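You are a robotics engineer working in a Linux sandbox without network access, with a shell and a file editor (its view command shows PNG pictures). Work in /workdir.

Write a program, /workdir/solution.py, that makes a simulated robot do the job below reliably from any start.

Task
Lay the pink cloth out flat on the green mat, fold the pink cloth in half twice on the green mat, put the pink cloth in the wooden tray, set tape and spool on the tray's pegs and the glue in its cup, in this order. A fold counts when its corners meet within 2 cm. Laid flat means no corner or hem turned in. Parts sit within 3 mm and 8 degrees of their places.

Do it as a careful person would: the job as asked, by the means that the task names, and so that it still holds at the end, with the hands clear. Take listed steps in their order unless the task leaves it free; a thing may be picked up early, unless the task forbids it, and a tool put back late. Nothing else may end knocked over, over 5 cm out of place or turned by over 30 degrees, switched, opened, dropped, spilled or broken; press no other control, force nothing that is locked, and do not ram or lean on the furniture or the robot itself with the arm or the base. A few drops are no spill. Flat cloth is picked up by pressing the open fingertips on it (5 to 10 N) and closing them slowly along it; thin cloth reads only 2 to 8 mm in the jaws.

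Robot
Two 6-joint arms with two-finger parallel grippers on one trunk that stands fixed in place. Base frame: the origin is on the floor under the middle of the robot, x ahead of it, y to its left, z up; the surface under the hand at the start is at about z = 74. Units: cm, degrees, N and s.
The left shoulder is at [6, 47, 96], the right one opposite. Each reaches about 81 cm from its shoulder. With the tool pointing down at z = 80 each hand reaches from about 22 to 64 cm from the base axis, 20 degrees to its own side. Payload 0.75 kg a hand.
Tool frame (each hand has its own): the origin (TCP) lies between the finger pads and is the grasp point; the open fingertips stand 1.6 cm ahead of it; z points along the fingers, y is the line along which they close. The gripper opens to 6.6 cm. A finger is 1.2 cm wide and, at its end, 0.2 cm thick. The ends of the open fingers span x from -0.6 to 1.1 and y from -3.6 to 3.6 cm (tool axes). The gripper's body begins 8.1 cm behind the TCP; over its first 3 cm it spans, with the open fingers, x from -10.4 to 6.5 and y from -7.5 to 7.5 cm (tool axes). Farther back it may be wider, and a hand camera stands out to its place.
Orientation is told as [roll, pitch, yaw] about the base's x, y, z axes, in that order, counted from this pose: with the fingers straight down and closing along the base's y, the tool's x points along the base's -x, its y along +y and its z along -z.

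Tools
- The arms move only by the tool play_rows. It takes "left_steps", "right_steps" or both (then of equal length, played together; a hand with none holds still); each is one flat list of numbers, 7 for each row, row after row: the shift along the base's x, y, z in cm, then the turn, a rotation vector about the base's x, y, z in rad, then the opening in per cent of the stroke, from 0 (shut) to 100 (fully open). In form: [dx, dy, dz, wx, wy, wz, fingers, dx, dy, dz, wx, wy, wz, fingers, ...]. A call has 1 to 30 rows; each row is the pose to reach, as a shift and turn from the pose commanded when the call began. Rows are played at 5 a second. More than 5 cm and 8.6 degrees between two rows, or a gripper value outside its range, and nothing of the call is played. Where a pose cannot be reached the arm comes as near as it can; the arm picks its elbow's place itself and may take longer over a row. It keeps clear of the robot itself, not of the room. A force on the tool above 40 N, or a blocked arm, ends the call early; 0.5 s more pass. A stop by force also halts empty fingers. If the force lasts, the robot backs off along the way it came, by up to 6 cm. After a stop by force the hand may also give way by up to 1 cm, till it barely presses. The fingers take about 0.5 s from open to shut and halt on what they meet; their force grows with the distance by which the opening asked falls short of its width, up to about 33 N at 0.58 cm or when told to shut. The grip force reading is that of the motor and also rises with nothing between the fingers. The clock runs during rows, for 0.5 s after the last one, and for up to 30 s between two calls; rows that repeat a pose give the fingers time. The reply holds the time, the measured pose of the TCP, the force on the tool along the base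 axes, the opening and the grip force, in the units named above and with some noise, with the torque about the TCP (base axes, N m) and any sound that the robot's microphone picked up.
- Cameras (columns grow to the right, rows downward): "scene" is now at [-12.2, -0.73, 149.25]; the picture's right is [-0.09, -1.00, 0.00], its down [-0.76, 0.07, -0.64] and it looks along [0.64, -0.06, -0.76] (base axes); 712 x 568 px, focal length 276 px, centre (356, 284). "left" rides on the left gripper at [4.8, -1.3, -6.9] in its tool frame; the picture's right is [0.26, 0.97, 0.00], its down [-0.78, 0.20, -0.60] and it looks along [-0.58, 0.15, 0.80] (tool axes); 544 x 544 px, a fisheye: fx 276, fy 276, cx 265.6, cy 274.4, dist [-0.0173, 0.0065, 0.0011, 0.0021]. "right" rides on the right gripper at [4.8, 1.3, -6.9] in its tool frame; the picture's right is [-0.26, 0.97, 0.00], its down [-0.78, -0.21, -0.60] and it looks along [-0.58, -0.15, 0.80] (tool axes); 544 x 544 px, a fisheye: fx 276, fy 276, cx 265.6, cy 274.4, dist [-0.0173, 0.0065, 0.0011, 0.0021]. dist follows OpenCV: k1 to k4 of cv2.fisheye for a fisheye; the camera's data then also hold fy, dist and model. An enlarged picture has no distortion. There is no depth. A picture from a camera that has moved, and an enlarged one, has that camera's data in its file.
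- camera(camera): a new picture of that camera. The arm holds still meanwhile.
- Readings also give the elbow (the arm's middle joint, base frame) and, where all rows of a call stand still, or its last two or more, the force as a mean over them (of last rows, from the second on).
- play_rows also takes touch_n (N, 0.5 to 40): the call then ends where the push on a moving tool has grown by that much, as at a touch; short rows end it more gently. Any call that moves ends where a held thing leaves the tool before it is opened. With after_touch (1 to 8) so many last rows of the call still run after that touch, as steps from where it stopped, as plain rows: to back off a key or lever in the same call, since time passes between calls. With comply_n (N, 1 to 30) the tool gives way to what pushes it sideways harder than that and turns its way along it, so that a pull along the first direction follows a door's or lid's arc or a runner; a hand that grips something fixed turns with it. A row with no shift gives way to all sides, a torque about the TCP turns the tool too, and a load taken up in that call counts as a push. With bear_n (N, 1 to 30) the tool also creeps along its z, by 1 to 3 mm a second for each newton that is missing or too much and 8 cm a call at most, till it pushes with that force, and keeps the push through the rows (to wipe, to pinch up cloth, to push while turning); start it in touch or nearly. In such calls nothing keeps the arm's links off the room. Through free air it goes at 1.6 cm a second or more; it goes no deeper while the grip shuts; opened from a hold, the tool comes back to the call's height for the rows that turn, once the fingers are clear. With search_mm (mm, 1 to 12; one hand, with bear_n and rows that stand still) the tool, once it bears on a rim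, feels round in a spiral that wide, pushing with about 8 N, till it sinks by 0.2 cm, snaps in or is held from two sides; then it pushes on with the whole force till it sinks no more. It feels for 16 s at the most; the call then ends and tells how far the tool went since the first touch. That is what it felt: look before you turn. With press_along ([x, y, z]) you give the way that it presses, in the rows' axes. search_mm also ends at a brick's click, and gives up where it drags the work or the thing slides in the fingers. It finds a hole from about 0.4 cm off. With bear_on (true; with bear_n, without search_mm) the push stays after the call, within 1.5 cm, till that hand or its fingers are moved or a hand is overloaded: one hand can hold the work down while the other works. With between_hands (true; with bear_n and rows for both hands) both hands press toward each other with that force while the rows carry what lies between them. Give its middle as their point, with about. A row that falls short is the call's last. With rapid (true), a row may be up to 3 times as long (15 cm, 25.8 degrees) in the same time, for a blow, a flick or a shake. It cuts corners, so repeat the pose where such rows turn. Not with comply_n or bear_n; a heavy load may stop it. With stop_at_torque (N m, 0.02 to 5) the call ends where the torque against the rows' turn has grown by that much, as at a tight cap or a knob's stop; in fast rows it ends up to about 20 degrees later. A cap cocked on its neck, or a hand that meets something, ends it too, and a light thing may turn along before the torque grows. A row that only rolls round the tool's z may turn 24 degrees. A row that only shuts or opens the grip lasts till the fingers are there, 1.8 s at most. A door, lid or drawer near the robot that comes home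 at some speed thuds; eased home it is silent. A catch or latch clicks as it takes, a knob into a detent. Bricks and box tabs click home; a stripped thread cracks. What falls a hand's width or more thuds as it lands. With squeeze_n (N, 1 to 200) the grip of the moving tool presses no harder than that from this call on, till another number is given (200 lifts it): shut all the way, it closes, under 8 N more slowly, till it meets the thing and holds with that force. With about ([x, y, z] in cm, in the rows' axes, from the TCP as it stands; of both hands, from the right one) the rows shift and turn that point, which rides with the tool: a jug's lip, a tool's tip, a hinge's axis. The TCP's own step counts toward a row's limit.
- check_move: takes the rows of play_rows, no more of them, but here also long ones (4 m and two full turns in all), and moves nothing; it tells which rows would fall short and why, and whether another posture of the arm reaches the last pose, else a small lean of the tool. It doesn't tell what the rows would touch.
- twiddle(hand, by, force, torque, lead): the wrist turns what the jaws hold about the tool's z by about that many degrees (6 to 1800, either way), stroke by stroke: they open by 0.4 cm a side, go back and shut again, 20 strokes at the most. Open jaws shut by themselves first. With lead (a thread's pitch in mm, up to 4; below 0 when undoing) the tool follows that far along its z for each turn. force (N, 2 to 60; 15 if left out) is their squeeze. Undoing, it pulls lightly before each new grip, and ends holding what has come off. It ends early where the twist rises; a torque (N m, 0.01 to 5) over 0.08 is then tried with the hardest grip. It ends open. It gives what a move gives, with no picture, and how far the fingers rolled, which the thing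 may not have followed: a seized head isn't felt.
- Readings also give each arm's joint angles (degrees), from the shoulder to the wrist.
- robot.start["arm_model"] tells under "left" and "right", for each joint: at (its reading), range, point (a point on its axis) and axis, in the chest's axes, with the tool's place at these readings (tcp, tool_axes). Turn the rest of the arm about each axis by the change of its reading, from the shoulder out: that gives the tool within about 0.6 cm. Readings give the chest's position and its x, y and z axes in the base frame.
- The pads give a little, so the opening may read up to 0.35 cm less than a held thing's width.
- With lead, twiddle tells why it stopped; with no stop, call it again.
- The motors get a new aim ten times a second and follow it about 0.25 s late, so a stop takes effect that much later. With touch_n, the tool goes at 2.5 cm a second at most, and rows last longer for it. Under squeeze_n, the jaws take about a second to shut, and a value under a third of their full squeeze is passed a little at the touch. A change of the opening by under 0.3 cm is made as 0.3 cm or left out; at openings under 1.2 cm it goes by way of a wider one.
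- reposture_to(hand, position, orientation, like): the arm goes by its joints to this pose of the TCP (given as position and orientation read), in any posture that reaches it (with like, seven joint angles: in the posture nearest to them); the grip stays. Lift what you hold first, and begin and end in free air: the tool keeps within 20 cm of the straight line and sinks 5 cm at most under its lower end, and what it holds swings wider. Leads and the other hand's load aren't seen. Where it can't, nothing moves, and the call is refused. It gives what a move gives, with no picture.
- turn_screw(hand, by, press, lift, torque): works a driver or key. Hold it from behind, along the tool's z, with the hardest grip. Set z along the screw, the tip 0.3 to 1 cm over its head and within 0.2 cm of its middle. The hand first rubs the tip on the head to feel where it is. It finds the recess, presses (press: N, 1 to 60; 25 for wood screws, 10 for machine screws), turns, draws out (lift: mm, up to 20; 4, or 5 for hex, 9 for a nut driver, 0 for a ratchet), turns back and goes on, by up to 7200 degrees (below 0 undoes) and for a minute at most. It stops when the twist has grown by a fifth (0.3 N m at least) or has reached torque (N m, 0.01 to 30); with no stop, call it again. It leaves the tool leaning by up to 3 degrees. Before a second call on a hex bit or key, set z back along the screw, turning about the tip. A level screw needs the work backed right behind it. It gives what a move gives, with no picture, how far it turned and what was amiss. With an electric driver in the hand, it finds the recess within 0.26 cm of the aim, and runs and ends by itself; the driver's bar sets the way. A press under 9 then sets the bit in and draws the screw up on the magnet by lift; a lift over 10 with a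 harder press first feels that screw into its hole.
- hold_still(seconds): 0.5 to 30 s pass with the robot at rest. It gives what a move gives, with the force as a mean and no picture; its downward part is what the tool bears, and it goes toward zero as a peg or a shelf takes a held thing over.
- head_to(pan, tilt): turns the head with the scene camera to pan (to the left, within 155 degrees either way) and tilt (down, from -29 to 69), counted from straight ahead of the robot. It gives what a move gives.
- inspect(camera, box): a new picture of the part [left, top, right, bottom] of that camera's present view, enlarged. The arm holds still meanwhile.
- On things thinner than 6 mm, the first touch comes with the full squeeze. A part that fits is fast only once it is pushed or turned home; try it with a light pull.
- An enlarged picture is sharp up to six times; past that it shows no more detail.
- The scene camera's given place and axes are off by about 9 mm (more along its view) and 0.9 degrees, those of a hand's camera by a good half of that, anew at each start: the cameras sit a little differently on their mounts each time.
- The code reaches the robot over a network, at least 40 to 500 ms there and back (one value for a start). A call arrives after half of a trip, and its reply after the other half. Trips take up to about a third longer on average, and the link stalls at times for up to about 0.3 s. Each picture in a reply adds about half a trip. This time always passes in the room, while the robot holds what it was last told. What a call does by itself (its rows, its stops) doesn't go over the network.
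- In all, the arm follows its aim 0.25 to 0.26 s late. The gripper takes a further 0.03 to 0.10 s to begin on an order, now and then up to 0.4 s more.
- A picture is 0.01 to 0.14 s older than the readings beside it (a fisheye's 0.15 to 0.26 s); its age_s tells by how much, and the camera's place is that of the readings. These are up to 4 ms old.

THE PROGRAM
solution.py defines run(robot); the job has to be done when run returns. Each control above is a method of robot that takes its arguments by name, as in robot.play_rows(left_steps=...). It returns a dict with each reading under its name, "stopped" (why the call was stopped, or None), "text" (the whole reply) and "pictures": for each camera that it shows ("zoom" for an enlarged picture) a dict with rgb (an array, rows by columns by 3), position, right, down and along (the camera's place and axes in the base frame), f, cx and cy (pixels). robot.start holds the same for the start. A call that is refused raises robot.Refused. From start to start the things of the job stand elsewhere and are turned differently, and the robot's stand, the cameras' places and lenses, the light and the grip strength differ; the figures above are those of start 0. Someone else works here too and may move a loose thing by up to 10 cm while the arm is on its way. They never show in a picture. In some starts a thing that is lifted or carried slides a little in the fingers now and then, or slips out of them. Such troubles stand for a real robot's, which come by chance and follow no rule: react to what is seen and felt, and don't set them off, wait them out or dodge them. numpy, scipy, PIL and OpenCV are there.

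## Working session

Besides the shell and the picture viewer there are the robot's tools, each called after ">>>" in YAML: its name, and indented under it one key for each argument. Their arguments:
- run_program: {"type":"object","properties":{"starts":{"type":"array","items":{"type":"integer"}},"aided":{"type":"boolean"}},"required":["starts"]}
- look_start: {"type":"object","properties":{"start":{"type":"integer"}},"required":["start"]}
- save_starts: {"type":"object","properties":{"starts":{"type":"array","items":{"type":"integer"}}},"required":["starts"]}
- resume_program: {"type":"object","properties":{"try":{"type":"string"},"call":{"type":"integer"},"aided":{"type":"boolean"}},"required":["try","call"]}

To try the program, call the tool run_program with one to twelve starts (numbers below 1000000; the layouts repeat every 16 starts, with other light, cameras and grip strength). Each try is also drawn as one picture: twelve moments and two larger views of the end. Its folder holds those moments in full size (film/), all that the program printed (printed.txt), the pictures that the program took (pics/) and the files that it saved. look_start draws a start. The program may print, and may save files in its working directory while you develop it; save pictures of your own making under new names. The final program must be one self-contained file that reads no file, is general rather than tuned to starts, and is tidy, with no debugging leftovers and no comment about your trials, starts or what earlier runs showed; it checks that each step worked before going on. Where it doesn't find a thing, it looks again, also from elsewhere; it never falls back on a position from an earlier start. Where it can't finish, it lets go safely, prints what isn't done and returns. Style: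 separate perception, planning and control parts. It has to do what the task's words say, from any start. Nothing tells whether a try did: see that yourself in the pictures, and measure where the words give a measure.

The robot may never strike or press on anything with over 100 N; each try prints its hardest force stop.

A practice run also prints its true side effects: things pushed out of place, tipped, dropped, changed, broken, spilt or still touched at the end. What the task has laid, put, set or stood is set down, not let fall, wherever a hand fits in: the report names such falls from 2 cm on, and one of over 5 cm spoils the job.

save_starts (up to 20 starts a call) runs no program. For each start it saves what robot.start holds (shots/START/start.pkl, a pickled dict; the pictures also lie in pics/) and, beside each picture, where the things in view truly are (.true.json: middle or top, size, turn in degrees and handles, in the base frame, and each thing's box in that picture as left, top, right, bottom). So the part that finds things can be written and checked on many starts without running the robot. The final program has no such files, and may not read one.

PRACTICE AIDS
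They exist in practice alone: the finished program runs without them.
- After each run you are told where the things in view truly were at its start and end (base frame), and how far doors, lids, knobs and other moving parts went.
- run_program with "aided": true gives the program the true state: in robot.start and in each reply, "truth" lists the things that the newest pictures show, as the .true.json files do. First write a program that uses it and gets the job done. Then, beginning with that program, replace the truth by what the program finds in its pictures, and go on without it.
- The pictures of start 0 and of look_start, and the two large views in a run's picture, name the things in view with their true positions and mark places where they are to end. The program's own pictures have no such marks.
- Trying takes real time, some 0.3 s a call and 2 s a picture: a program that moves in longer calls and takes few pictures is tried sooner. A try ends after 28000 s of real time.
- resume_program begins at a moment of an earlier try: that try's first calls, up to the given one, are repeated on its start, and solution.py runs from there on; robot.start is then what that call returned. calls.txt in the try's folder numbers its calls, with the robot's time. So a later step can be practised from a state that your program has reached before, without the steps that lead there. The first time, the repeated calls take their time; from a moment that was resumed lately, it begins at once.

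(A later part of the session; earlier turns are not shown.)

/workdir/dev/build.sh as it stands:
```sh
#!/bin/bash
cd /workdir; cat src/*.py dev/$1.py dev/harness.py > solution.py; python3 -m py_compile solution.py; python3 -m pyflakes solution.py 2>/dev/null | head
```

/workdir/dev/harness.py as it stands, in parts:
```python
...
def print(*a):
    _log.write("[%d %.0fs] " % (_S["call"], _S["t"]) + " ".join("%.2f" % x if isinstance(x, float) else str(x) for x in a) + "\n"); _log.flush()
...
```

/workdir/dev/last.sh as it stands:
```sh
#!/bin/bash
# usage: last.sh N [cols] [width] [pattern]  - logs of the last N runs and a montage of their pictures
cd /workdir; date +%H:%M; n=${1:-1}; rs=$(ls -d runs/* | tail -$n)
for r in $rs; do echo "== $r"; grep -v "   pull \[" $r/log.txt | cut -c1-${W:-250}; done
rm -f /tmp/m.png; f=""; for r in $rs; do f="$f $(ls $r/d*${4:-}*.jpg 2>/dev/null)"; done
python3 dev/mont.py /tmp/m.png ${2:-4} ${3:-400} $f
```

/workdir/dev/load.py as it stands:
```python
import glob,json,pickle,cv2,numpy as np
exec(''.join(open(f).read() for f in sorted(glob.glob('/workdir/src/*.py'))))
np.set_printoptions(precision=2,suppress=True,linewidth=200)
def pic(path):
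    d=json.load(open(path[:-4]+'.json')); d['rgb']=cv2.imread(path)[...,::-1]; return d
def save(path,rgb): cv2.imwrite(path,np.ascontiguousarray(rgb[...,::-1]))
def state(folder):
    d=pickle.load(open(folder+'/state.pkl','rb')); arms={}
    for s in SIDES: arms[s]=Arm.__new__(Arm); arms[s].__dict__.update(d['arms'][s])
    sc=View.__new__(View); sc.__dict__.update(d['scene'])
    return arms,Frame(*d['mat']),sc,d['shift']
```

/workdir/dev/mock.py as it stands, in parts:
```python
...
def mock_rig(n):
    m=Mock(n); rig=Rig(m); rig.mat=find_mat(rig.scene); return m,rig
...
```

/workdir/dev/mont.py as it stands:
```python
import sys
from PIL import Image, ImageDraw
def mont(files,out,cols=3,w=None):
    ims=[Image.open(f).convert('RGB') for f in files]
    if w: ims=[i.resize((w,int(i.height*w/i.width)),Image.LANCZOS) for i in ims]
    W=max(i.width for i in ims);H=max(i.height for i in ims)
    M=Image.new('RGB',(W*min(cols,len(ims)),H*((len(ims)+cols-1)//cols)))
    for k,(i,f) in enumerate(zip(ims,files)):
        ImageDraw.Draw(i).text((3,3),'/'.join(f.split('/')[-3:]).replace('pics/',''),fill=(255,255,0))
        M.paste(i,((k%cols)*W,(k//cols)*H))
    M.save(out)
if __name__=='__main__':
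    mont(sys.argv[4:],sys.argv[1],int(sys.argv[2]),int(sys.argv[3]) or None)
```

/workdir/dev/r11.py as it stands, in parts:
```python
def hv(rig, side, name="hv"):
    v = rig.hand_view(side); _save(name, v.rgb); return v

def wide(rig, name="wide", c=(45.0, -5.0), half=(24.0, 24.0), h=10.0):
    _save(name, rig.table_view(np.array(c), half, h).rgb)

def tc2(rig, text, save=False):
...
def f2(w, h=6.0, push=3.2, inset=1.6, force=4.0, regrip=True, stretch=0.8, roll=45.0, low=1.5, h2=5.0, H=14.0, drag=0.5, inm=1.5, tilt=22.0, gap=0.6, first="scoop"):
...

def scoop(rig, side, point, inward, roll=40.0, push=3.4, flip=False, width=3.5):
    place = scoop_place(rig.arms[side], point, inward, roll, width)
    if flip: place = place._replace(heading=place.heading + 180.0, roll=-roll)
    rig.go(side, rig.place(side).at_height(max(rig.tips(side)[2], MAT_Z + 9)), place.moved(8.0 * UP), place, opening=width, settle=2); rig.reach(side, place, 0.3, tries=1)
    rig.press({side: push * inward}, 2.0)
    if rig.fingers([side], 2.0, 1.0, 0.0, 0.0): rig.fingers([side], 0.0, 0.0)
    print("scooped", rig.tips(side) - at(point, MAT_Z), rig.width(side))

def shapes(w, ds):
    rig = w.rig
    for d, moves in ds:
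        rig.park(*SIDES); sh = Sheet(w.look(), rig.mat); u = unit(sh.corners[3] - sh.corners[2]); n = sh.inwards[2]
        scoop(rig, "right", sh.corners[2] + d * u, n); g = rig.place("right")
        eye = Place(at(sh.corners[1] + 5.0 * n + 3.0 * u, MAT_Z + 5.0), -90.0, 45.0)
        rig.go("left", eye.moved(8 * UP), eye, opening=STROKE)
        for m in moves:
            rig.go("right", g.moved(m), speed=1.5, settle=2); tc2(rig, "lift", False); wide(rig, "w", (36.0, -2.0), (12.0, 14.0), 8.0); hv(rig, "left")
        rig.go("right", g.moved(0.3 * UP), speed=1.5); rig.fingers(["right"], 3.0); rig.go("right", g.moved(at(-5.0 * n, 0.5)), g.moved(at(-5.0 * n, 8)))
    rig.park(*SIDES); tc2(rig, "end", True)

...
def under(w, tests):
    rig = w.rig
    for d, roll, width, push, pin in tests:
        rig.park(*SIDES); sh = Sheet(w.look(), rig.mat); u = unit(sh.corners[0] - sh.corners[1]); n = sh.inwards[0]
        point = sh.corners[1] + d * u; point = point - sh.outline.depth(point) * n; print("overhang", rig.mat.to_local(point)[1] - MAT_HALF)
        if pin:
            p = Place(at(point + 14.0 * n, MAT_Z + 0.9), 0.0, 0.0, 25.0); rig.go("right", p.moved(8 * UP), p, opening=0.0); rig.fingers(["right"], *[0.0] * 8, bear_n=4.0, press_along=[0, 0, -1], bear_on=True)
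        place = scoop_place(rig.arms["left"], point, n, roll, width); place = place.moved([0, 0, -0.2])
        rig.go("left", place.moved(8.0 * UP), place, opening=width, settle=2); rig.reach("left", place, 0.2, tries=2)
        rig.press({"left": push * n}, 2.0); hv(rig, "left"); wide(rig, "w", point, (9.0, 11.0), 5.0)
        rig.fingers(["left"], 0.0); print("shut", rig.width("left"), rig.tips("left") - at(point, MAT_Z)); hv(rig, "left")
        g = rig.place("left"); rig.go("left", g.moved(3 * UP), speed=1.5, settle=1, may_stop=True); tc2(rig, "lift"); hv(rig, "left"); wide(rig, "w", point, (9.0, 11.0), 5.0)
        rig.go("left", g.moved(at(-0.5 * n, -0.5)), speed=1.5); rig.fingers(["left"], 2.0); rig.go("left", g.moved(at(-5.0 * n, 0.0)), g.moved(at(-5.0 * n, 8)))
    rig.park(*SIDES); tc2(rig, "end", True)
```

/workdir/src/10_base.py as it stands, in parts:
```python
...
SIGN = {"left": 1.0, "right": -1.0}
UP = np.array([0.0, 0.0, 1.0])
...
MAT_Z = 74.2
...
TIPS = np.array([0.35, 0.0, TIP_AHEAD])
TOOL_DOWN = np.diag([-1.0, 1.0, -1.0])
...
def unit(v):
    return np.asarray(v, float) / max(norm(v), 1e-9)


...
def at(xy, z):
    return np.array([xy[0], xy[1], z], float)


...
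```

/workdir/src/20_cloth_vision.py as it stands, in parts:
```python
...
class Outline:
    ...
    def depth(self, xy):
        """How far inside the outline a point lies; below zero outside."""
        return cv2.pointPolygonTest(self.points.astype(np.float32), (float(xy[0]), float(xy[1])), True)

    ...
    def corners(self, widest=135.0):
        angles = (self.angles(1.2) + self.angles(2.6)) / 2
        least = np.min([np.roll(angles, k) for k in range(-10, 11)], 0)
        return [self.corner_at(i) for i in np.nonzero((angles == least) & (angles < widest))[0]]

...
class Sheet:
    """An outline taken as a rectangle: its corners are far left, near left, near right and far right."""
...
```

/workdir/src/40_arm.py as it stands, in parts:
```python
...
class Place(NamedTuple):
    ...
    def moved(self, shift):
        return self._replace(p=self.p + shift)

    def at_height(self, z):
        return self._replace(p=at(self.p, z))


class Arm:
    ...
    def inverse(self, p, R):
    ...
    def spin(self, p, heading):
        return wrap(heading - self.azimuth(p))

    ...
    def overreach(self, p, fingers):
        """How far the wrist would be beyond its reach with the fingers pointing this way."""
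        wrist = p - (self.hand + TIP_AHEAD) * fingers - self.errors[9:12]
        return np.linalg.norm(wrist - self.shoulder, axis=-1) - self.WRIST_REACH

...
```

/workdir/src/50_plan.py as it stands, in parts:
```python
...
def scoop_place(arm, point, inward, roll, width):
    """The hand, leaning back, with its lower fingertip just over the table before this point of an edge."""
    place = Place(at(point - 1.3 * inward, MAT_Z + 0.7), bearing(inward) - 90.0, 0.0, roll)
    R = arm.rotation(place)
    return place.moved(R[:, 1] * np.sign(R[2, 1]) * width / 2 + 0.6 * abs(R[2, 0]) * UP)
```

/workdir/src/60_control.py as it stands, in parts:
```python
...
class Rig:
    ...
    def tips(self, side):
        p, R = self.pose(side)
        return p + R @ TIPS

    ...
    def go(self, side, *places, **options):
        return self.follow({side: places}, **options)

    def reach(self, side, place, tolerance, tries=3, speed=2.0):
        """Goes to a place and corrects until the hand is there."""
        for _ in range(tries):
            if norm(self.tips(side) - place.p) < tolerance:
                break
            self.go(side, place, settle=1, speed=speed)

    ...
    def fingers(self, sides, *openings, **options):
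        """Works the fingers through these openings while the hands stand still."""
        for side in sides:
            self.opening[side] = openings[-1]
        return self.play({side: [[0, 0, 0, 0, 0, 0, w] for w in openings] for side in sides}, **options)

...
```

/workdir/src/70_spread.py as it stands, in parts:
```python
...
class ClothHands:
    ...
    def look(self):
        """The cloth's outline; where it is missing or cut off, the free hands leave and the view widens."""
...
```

```bash
cd /workdir; W=230 dev/last.sh 1 5 380 | grep -v "look d"
```

```text
00:30
== runs/085_start7
[1 217s] over(w),under(w,[(2.5,45,3.5,2.8,False)])
[4 224s]    pull ('left', 'right') span 21.2 [[-2.4, 4.2, 5.4], [-8.6, -6.5, 4.8]] [0.0, 0.0]
[7 233s]   TC shifted L [ 0.9  1.2 -0.6] R [ 0.5  0.5 -0.1] A-B [34.8  -0.15  0.85] gap 35.5 at [63.65 15.99  0.5 ] [array([32.3, 43.7, 27.2]), array([ 32.9, -43. ,  28.4])] [0.0, 0.0]
[8 233s] [[ 14.78  24.65]
 [-20.86  23.7 ]
 [-19.46   7.1 ]
 [ 15.84   7.31]]
[10 235s] overhang 0.73
[16 258s]     pressed [('left', array([30.21, 12.85, 75.8 ]), [-4.0, 2.9, 5.6])]
[19 260s] shut 0.00 [ 0.08 -2.61  1.52]
[22 262s]   TC lift L [ 0.9  1.2 -0.6] R [ 0.4  0.4 -0.1] A-B [34.75  0.    0.85] gap 35.4 at [63.65 15.99  0.5 ] [array([30. , 13.1,  4.3]), array([ 32.8, -43. ,  27.7])] [0.0, 0.0]
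[29 268s]   TC end L [ 0.9  1.2 -0.6] R [ 0.5  0.6 -0.1] A-B [34.8  -0.9   0.95] gap 35.5 at [63.65 15.99  0.5 ] [array([30.4, 21. , 13.4]), array([ 32.7, -43.2,  27.6])] [2.0, 0.0]
[29 268s] real time 70
```

View /tmp/m.png

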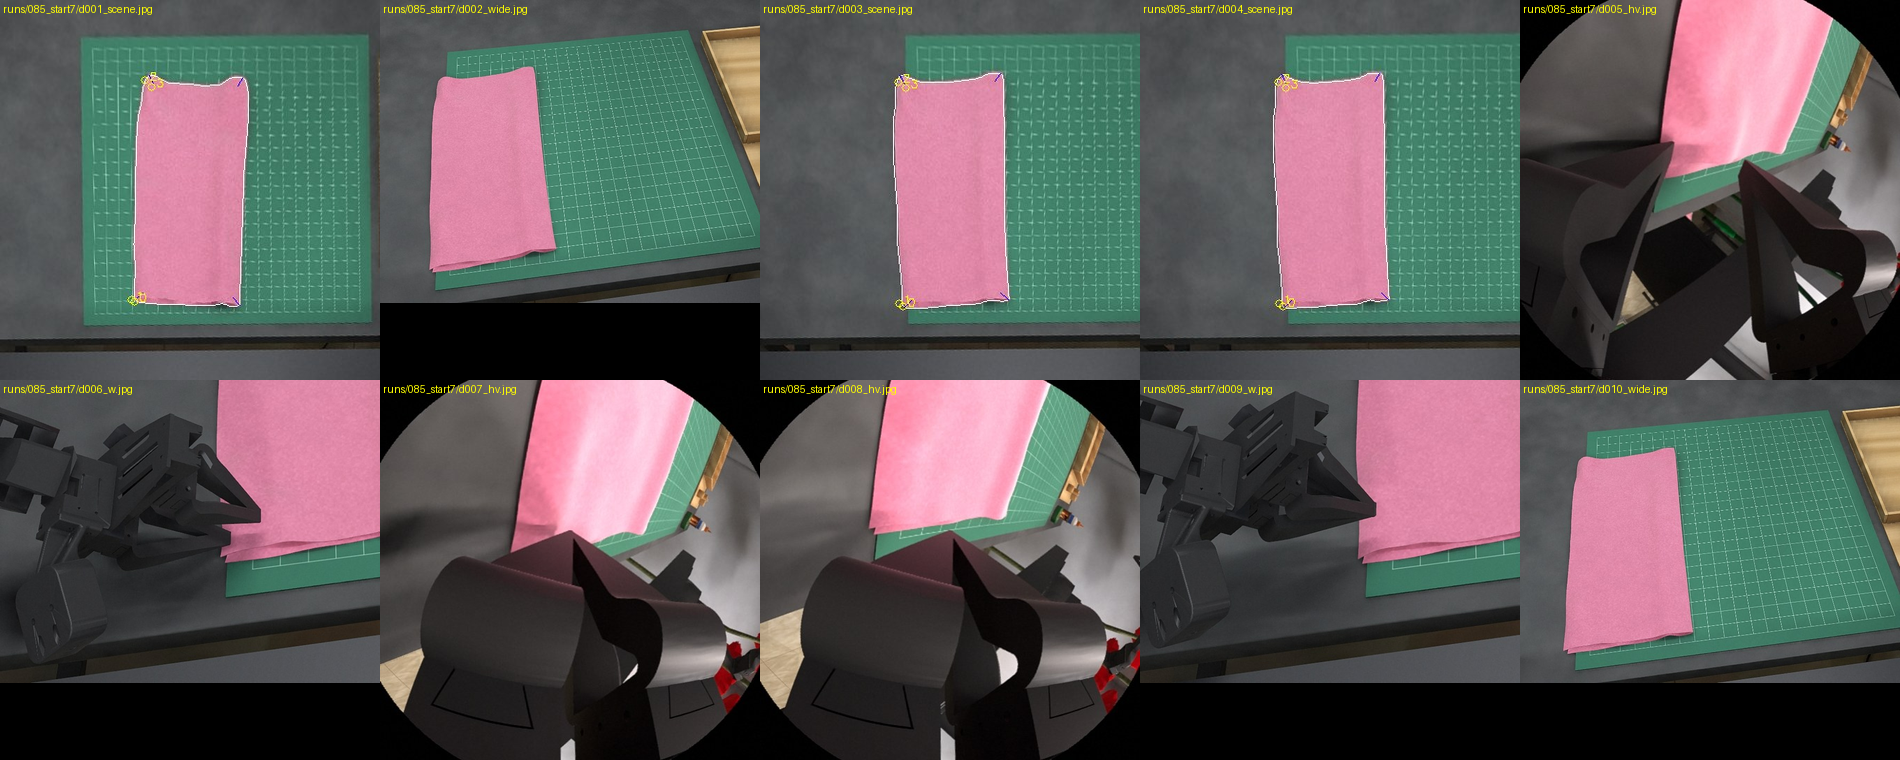

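```bash
cd /workdir; sed -i 's/rig.press({"left": push \* n}, 2.0); hv(rig, "left"); wide(rig, "w", point, (9.0, 11.0), 5.0)/rig.press({"left": 0 * n}, 2.0); rig.press({"left": push * n}, 2.0); wide(rig, "w", point, (6.0, 7.0), 3.0)/; s/rig.tips("left") - at(point, MAT_Z)); hv(rig, "left")/rig.tips("left") - at(point, MAT_Z))/; s/tc2(rig, "lift"); hv(rig, "left"); wide(rig, "w", point, (9.0, 11.0), 5.0)/tc2(rig, "lift"); wide(rig, "w", point, (6.0, 7.0), 3.0)/' dev/r11.py
dev/build.sh r11; printf 'over(w,3.4),under(w,[(3,45,3.5,2.8,False),(3,30,3.5,2.8,False),(8,18,3.5,2.8,False)])\n' > dev/queue
```

```text
(no output)
```

>>> resume_program:
  try: "081_start7"
  call: 104
  aided: true

```text
start 7: the program ran to its end; ended at 362 s after 62 calls; force stops 0; side effects: none; picture: runs/086_start7/film.png
truly, at the start (base frame, cm): pink cloth middle [47.5, 32.1, 76.5], its own corners [[36.7, 33.5, 74.3], [43.6, 27.7, 74.1], [43.6, 23.8, 74.6], [50.9, 37.3, 74.1]], 20% lying open; green mat top [49.0, -10.0, 74.2], turned -90.0 degrees; wooden tray top [56.0, -47.0, 74.5], turned -90.0 degrees; narrow green tape roll middle [29.9, -39.7, 74.8], turned -175.0 degrees; copper wire spool middle [30.6, -46.9, 76.0], turned 172.0 degrees; small white glue bottle middle [30.0, -54.9, 78.7], turned -167.0 degrees; wooden tray middle [51.5, -47.0, 75.7], turned -90.0 degrees
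truly, at the end (base frame, cm): pink cloth middle [45.5, 9.9, 74.4], its own corners [[29.1, 21.1, 74.1], [29.8, 21.8, 74.1], [64.1, 14.5, 74.8], [62.9, 13.5, 75.4]], 51% lying open; green mat top [49.0, -10.0, 74.2], turned -90.0 degrees; wooden tray top [56.0, -47.0, 74.5], turned -90.0 degrees; narrow green tape roll middle [29.9, -39.7, 74.8], turned -175.0 degrees; copper wire spool middle [30.6, -46.9, 76.0], turned 172.0 degrees; small white glue bottle middle [30.0, -54.9, 78.7], turned -167.0 degrees; wooden tray middle [51.5, -47.0, 75.7], turned -90.0 degrees
```

```bash
cd /workdir; W=200 dev/last.sh 1 4 400 "_w" | grep -v "look d"
```

```text
00:33
== runs/086_start7
[1 217s] over(w,3.4),under(w,[(3,45,3.5,2.8,False),(3,30,3.5,2.8,False),(8,18,3.5,2.8,False)])
[4 224s]    pull ('left', 'right') span 21.3 [[-2.9, 5.0, 6.3], [-1.9, -2.3, 3.9]] [0.0, 0.0]
[7 233s]   TC shifted L [ 0.9  1.2 -0.6] R [ 0.4  0.4 -0.1] A-B [34.65  0.6   0.75] gap 35.3 at [63.65 16.79  0.4 ] [array([32.2, 43.7, 27.3]), array([ 32.8, -43. ,  28.4])] [0.0, 0.0]
[8 233s] [[ 14.79  25.24]
 [-20.69  23.77]
 [-19.08   6.8 ]
 [ 16.33   8.1 ]]
[10 235s] overhang 0.88
[15 256s]     pressed [('left', array([30.75, 15.72, 75.47]), [-1.6, 1.0, 4.3])]
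[16 261s]     pressed [('left', array([31.08, 13.12, 75.68]), [-5.2, 7.6, 9.1])]
[18 262s] shut 0.00 [ 0.32 -2.5   1.28]
[20 264s]   TC lift L [ 0.9  1.2 -0.6] R [ 0.4  0.4 -0.2] A-B [34.55  0.7   0.8 ] gap 35.2 at [63.65 16.79  0.4 ] [array([30.7, 13.3,  3.8]), array([ 32.7, -43.1,  27.7])] [0.0, 0.0]
[26 270s] overhang 2.83
[34 306s]     pressed [('left', array([30.01, 17.62, 75.  ]), [-1.3, 2.7, 9.0])]
[35 311s]     pressed [('left', array([29.6 , 15.17, 75.38]), [-2.5, 3.1, 3.5])]
[37 312s] shut 0.00 [-1.27 -2.4   1.17]
[39 314s]   TC lift L [ 1.   1.2 -0.5] R [0.5 0.7 0. ] A-B [34.65 -1.75  0.95] gap 35.4 at [63.75 16.59  0.5 ] [array([29.9, 14.8,  4.3]), array([ 32.9, -43.2,  27.7])] [0.0, 0.0]
[45 319s] overhang 3.31
[51 342s]     pressed [('left', array([36.04, 17.67, 74.69]), [-1.8, 2.8, 7.9])]
[52 347s]     pressed [('left', array([35.85, 15.29, 74.9 ]), [-3.4, 3.1, 3.0])]
[54 349s] shut 0.00 [ 0.16 -2.81  0.66]
[56 351s]   TC lift L [ 1.   1.1 -0.5] R [0.7 0.8 0. ] A-B [34.75 -2.35  0.95] gap 35.6 at [63.75 16.49  0.5 ] [array([35.8, 15.2,  2.6]), array([ 32.8, -42.9,  27.7])] [0.0, 0.0]
[62 361s]   TC end L [ 1.2  1.  -0.6] R [0.7 0.7 0. ] A-B [34.05 -7.45  1.  ] gap 35.6 at [63.75 16.39  0.5 ] [array([32.8, 43. , 28.3]), array([ 32.5, -43.4,  27.7])] [2.0, 0.0]
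[62 361s] real time 147
```

View /tmp/m.png

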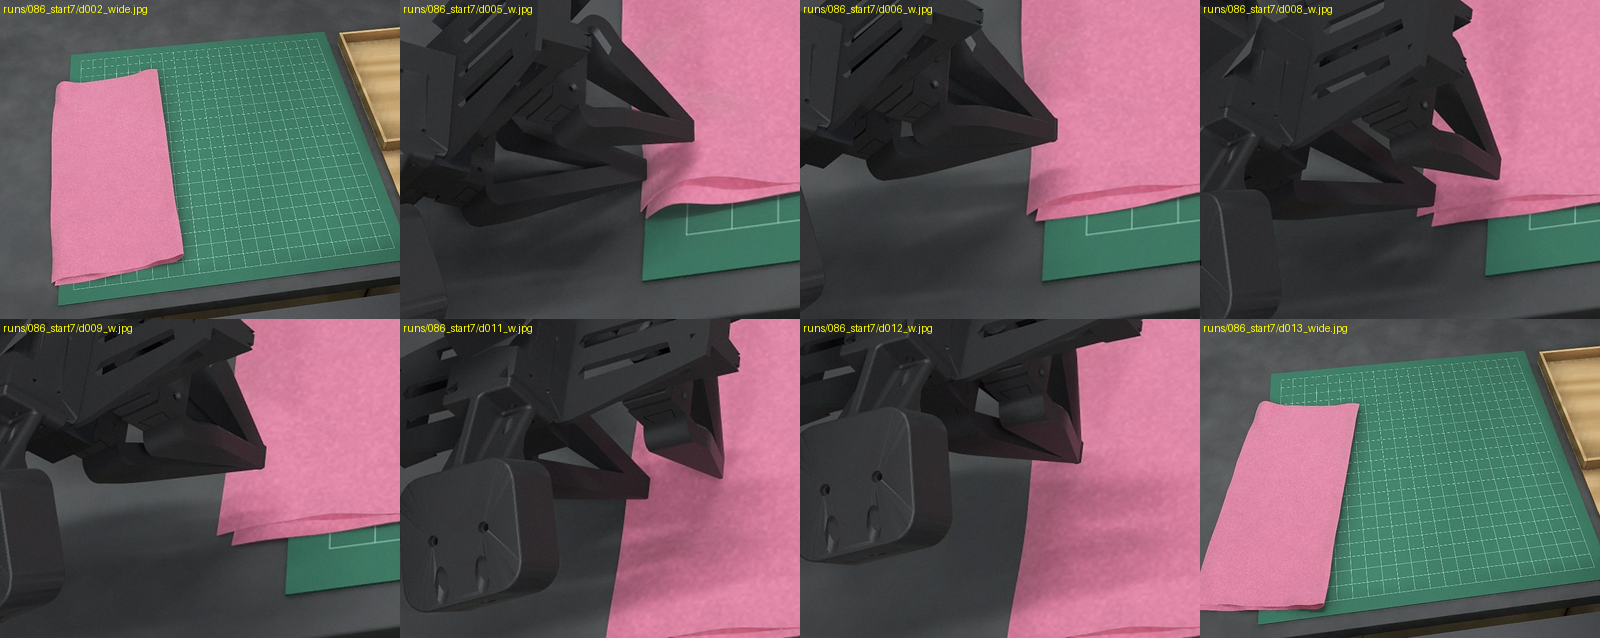

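```bash
cd /workdir; python3 - <<'E'
s=open('dev/r11.py').read()
a=s.index('def f2(');b=s.index('def scoop(')
s=s[:a]+s[b:s.index('def shapes(')]
s=s.replace('if rig.fingers([side], 2.0, 1.0, 0.0, 0.0): rig.fingers([side], 0.0, 0.0)','if rig.fingers([side], 0.0): rig.fingers([side], 0.0)')
s+='''
def trace_(w, h=6.0, pull=2.0, roll=45.0, depth=2.3, width=3.0, gap=None, rise=0.0, stop=3.0, way=-1.0, dm=17.0):
    rig = w.rig; sh = Sheet(w.look(), rig.mat); n = sh.inwards[2]; u = unit(sh.corners[3] - sh.corners[2])
    M = sh.corners[2] + dm * u; M = M - sh.outline.depth(M) * n
    scoop(rig, "right", M, n, push=3.0)
    rig.go("right", rig.place("right").at_height(MAT_Z + h).moved(at(-pull * n, 0)), speed=1.5, settle=2); tc2(rig, "tent")
    now = Sheet(w.look(), rig.mat); N = now.outline.points[np.argmin(np.abs((now.outline.points - rig.tips("right")[:2]) @ u) - 0.2 * (now.outline.points @ n))]
    c = now.corners[1 if way < 0 else 0]; print("N", N, "corner", c)
    place = scoop_place(rig.arms["left"], N, -n, roll, width).moved([0, 0, -0.3])
    rig.go("left", place.moved(8.0 * UP), place, opening=width, settle=2); rig.reach("left", place, 0.2, tries=1); hv(rig, "left")
    place = place.moved(at(-(1.3 + depth) * n, 0.0)); rig.go("left", place, speed=1.0, settle=1); hv(rig, "left"); wide(rig, "w", N - 5 * u, (14.0, 12.0), 6.0); tc2(rig, "in")
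    if gap is not None: rig.fingers(["left"], gap)
    run = (c - N) - stop * unit(c - N)
    for k in (0.35, 0.7, 1.0):
        rig.go("left", place.moved(at(k * run, rise)), speed=1.0, settle=1); tc2(rig, "slid"); hv(rig, "left"); wide(rig, "w", N - 5 * u, (14.0, 12.0), 6.0)
    rig.fingers(["left"], 0.0); rig.go("left", rig.place("left").moved(3 * UP), speed=1.5, settle=1, may_stop=True); tc2(rig, "lift"); hv(rig, "left"); wide(rig, "w", N - 5 * u, (14.0, 12.0), 6.0)
'''
open('dev/r11.py','w').write(s)
E
dev/build.sh r11; printf 'trace_(w)\n' > dev/queue
```

```text
(no output)
```

>>> resume_program:
  try: "081_start7"
  call: 104
  aided: true

```text
start 7: the program ran to its end; ended at 271 s after 36 calls; force stops 0; side effects: kit cloth is still touched; picture: runs/087_start7/film.png
truly, at the start (base frame, cm): pink cloth middle [47.5, 32.1, 76.5], its own corners [[36.7, 33.5, 74.3], [43.6, 27.7, 74.1], [43.6, 23.8, 74.6], [50.9, 37.3, 74.1]], 20% lying open; green mat top [49.0, -10.0, 74.2], turned -90.0 degrees; wooden tray top [56.0, -47.0, 74.5], turned -90.0 degrees; narrow green tape roll middle [29.9, -39.7, 74.8], turned -175.0 degrees; copper wire spool middle [30.6, -46.9, 76.0], turned 172.0 degrees; small white glue bottle middle [30.0, -54.9, 78.7], turned -167.0 degrees; wooden tray middle [51.5, -47.0, 75.7], turned -90.0 degrees
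truly, at the end (base frame, cm): pink cloth middle [45.6, -6.3, 75.4], its own corners [[28.3, 1.7, 78.0], [30.5, 0.8, 78.1], [61.5, 1.0, 74.9], [61.3, 0.3, 75.0]], 44% lying open; green mat top [49.0, -10.0, 74.2], turned -90.0 degrees; wooden tray top [56.0, -47.0, 74.5], turned -90.0 degrees; narrow green tape roll middle [29.9, -39.7, 74.8], turned -175.0 degrees; copper wire spool middle [30.6, -46.9, 76.0], turned 172.0 degrees; small white glue bottle middle [30.0, -54.9, 78.7], turned -167.0 degrees; wooden tray middle [51.5, -47.0, 75.7], turned -90.0 degrees
```

```bash
cd /workdir; W=200 dev/last.sh 1 5 380 | grep -v "look d"
```

```text
00:37
== runs/087_start7
[1 217s] trace_(w)
[5 227s]     pressed [('right', array([45.82, -8.14, 75.57]), [-6.3, -3.9, 5.3])]
[6 228s] scooped [0.26 2.62 1.23] 0.18
[8 230s]   TC tent L [ 0.4  0.8 -0.1] R [ 1.8 -0.6  0.1] A-B [32.4 -3.5  0.5] gap 33.7 at [62.65  2.89  0.5 ] [array([32.2, 43.1, 28.5]), array([ 45.6, -10.1,   5.5])] [0.0, 0.18]
[9 230s] N [46.25  5.29] corner [28.87  6.28]
[19 258s]   TC in L [0.2 0.7 0. ] R [ 1.9 -0.8  0.1] A-B [31.85 -4.05  0.55] gap 33.2 at [62.55  1.99  0.6 ] [array([46.8,  2.4,  1.1]), array([ 45.5, -10.2,   5.8])] [2.99, 0.18]
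[21 262s]   TC slid L [ 0.2  0.7 -0.1] R [ 2.  -0.7  0.1] A-B [31.3 -2.1  0.6] gap 32.5 at [61.15  2.89  0.6 ] [array([40.9,  2.1,  1.1]), array([ 45.5, -10.2,   5.8])] [2.99, 0.18]
[25 264s]   TC slid L [ 0.2  0.7 -0.1] R [ 2.  -0.7  0.1] A-B [32.  -1.3  0.6] gap 33.1 at [61.15  2.89  0.6 ] [array([35.4,  2.4,  1.4]), array([ 45.5, -10.1,   5.9])] [2.99, 0.18]
[29 267s]   TC slid L [ 0.2  0.7 -0.1] R [ 2.  -0.6  0.1] A-B [32.1  -1.25  0.6 ] gap 33.2 at [61.15  2.89  0.6 ] [array([31.7,  2.7,  1.5]), array([ 45.5, -10.1,   5.9])] [2.99, 0.18]
[34 270s]   TC lift L [ 0.2  0.7 -0.1] R [ 2.2 -0.9  0.2] A-B [32.   -0.6  -3.05] gap 33.3 at [61.15  2.89  0.6 ] [array([31.7,  2.9,  4.4]), array([ 45.5, -10.1,   5.9])] [0.1, 0.18]
[36 270s] real time 124
```

View /tmp/m.png

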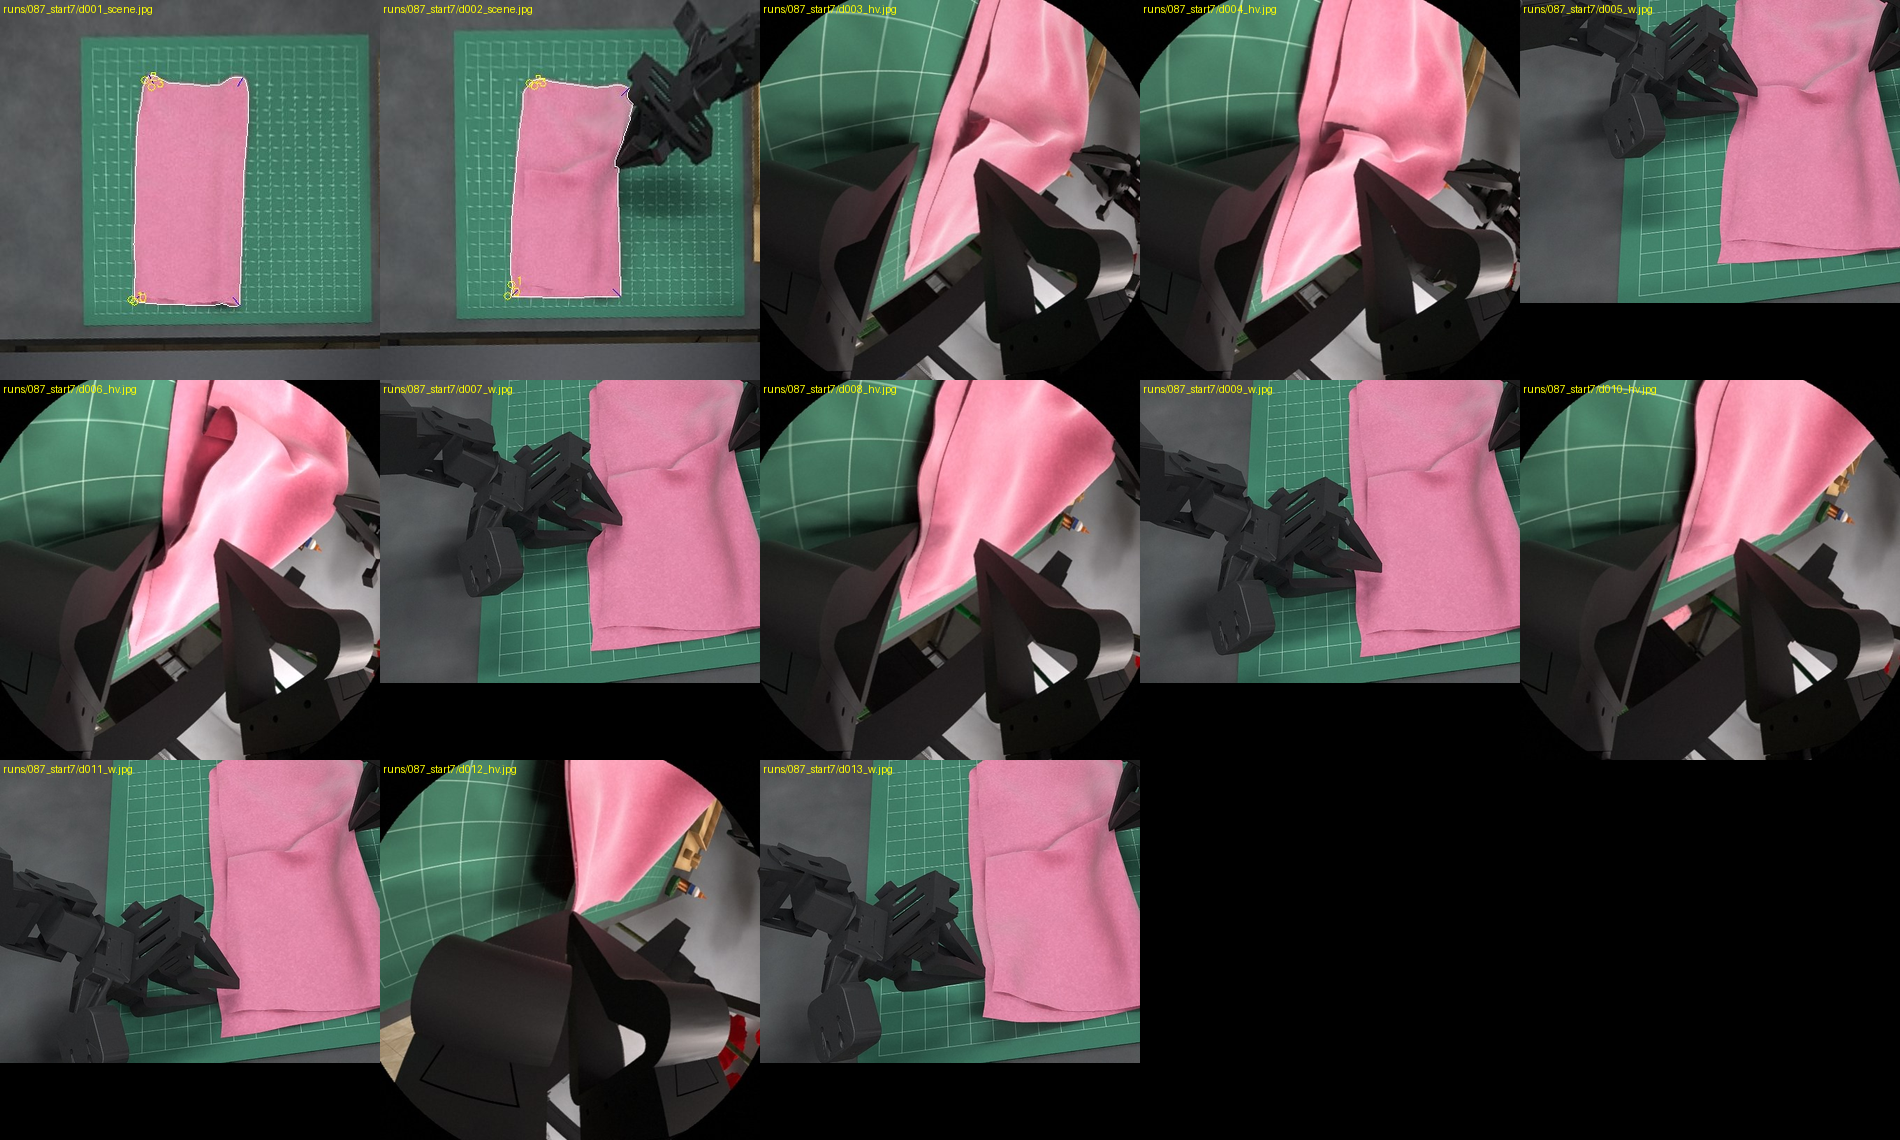

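```bash
cd /workdir; sed -n 113,125p runs/087_start7/calls.txt | tr '\n' ';'; cat > /tmp/k.py <<'E'
exec(open('/workdir/dev/mock.py').read())
np.set_printoptions(precision=0,suppress=True)
m,rig=mock_rig(7)
for side,y in(('left',4),('right',-9)):
  arm=rig.arms[side]; s=SIGN[side]
  for x,z,ph in((31,1,0),(36,1,0),(33,10,45),(45,15,90),(56,10,135),(60,1.5,180),(58,1.5,150)):
    for lean in(45,):
      f=np.array([0,-s*math.sin(math.radians(lean)),-math.cos(math.radians(lean))])
      up=np.array([0,-s*math.cos(math.radians(lean)),math.sin(math.radians(lean))])
      front=-math.cos(math.radians(ph))*np.array([1,0,0])+math.sin(math.radians(ph))*up
      R=np.c_[-front,np.cross(f,-front),f]
      p=np.array([x,y,MAT_Z+z]); q=arm.inverse(p-R@TIPS,R)
      e=Rotation.from_matrix(R@TOOL_DOWN.T).as_euler('ZYX',degrees=True)
      print(side,x,z,ph,np.degrees(q),'over %.1f'%arm.overreach(p,f),e, 'spin %.0f'%arm.spin(p,e[0]))
E
python3 /tmp/k.py
```

```text
113 230.9 s inspect;114 235.3 s play_rows;115 238.2 s play_rows;116 244.3 s play_rows;117 250.4 s play_rows;118 256.4 s play_rows;119 256.8 s camera;120 258.5 s play_rows;121 258.7 s camera;122 259.0 s inspect;123 259.3 s inspect;124 261.5 s play_rows;125 261.7 s inspect;left 31 1 0 [ -48.   47.  103. -104.   29. -132.] over -20.5 [180.   0.  45.] spin -120
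left 36 1 0 [ -43.   51.   95.  -90.   31. -143.] over -17.1 [180.   0.  45.] spin -125
left 33 10 45 [-46.  35. 100. -75.  30. 152.] over -19.4 [-145.  -30.   35.] spin -87
left 45 15 90 [-36.  44.  73. -52.  47.  86.] over -9.7 [-90. -45.   0.] spin -42
left 56 10 135 [-29.  68.  36. -46.  59.  35.] over -1.0 [-35. -30. -35.] spin 5
left 60 1.5 180 [-27.  89.  11. -45.  64. -12.] over 2.6 [ -0.   0. -45.] spin 39
left 58 1.5 150 [-28.  84.  22. -47.  59.  22.] over 0.9 [-22. -21. -41.] spin 17
right 31 1 0 [ 43.  44. 112. 106.  33. 123.] over -24.1 [180.   0. -45.] spin 123
right 36 1 0 [ 37.  48. 103.  93.  34. 134.] over -20.3 [180.   0. -45.] spin 128
right 33 10 45 [  41.   31.  109.   78.   33. -160.] over -22.8 [145. -30. -35.] spin 90
right 45 15 90 [ 31.  39.  81.  55.  48. -93.] over -12.4 [ 90. -45.  -0.] spin 46
right 56 10 135 [ 25.  62.  48.  49.  58. -43.] over -3.3 [ 35. -30.  35.] spin -2
right 60 1.5 180 [23. 82. 25. 48. 62.  3.] over 0.5 [ 0.  0. 45.] spin -35
right 58 1.5 150 [ 24.  76.  38.  51.  57. -32.] over -1.3 [ 22. -21.  41.] spin -14
```

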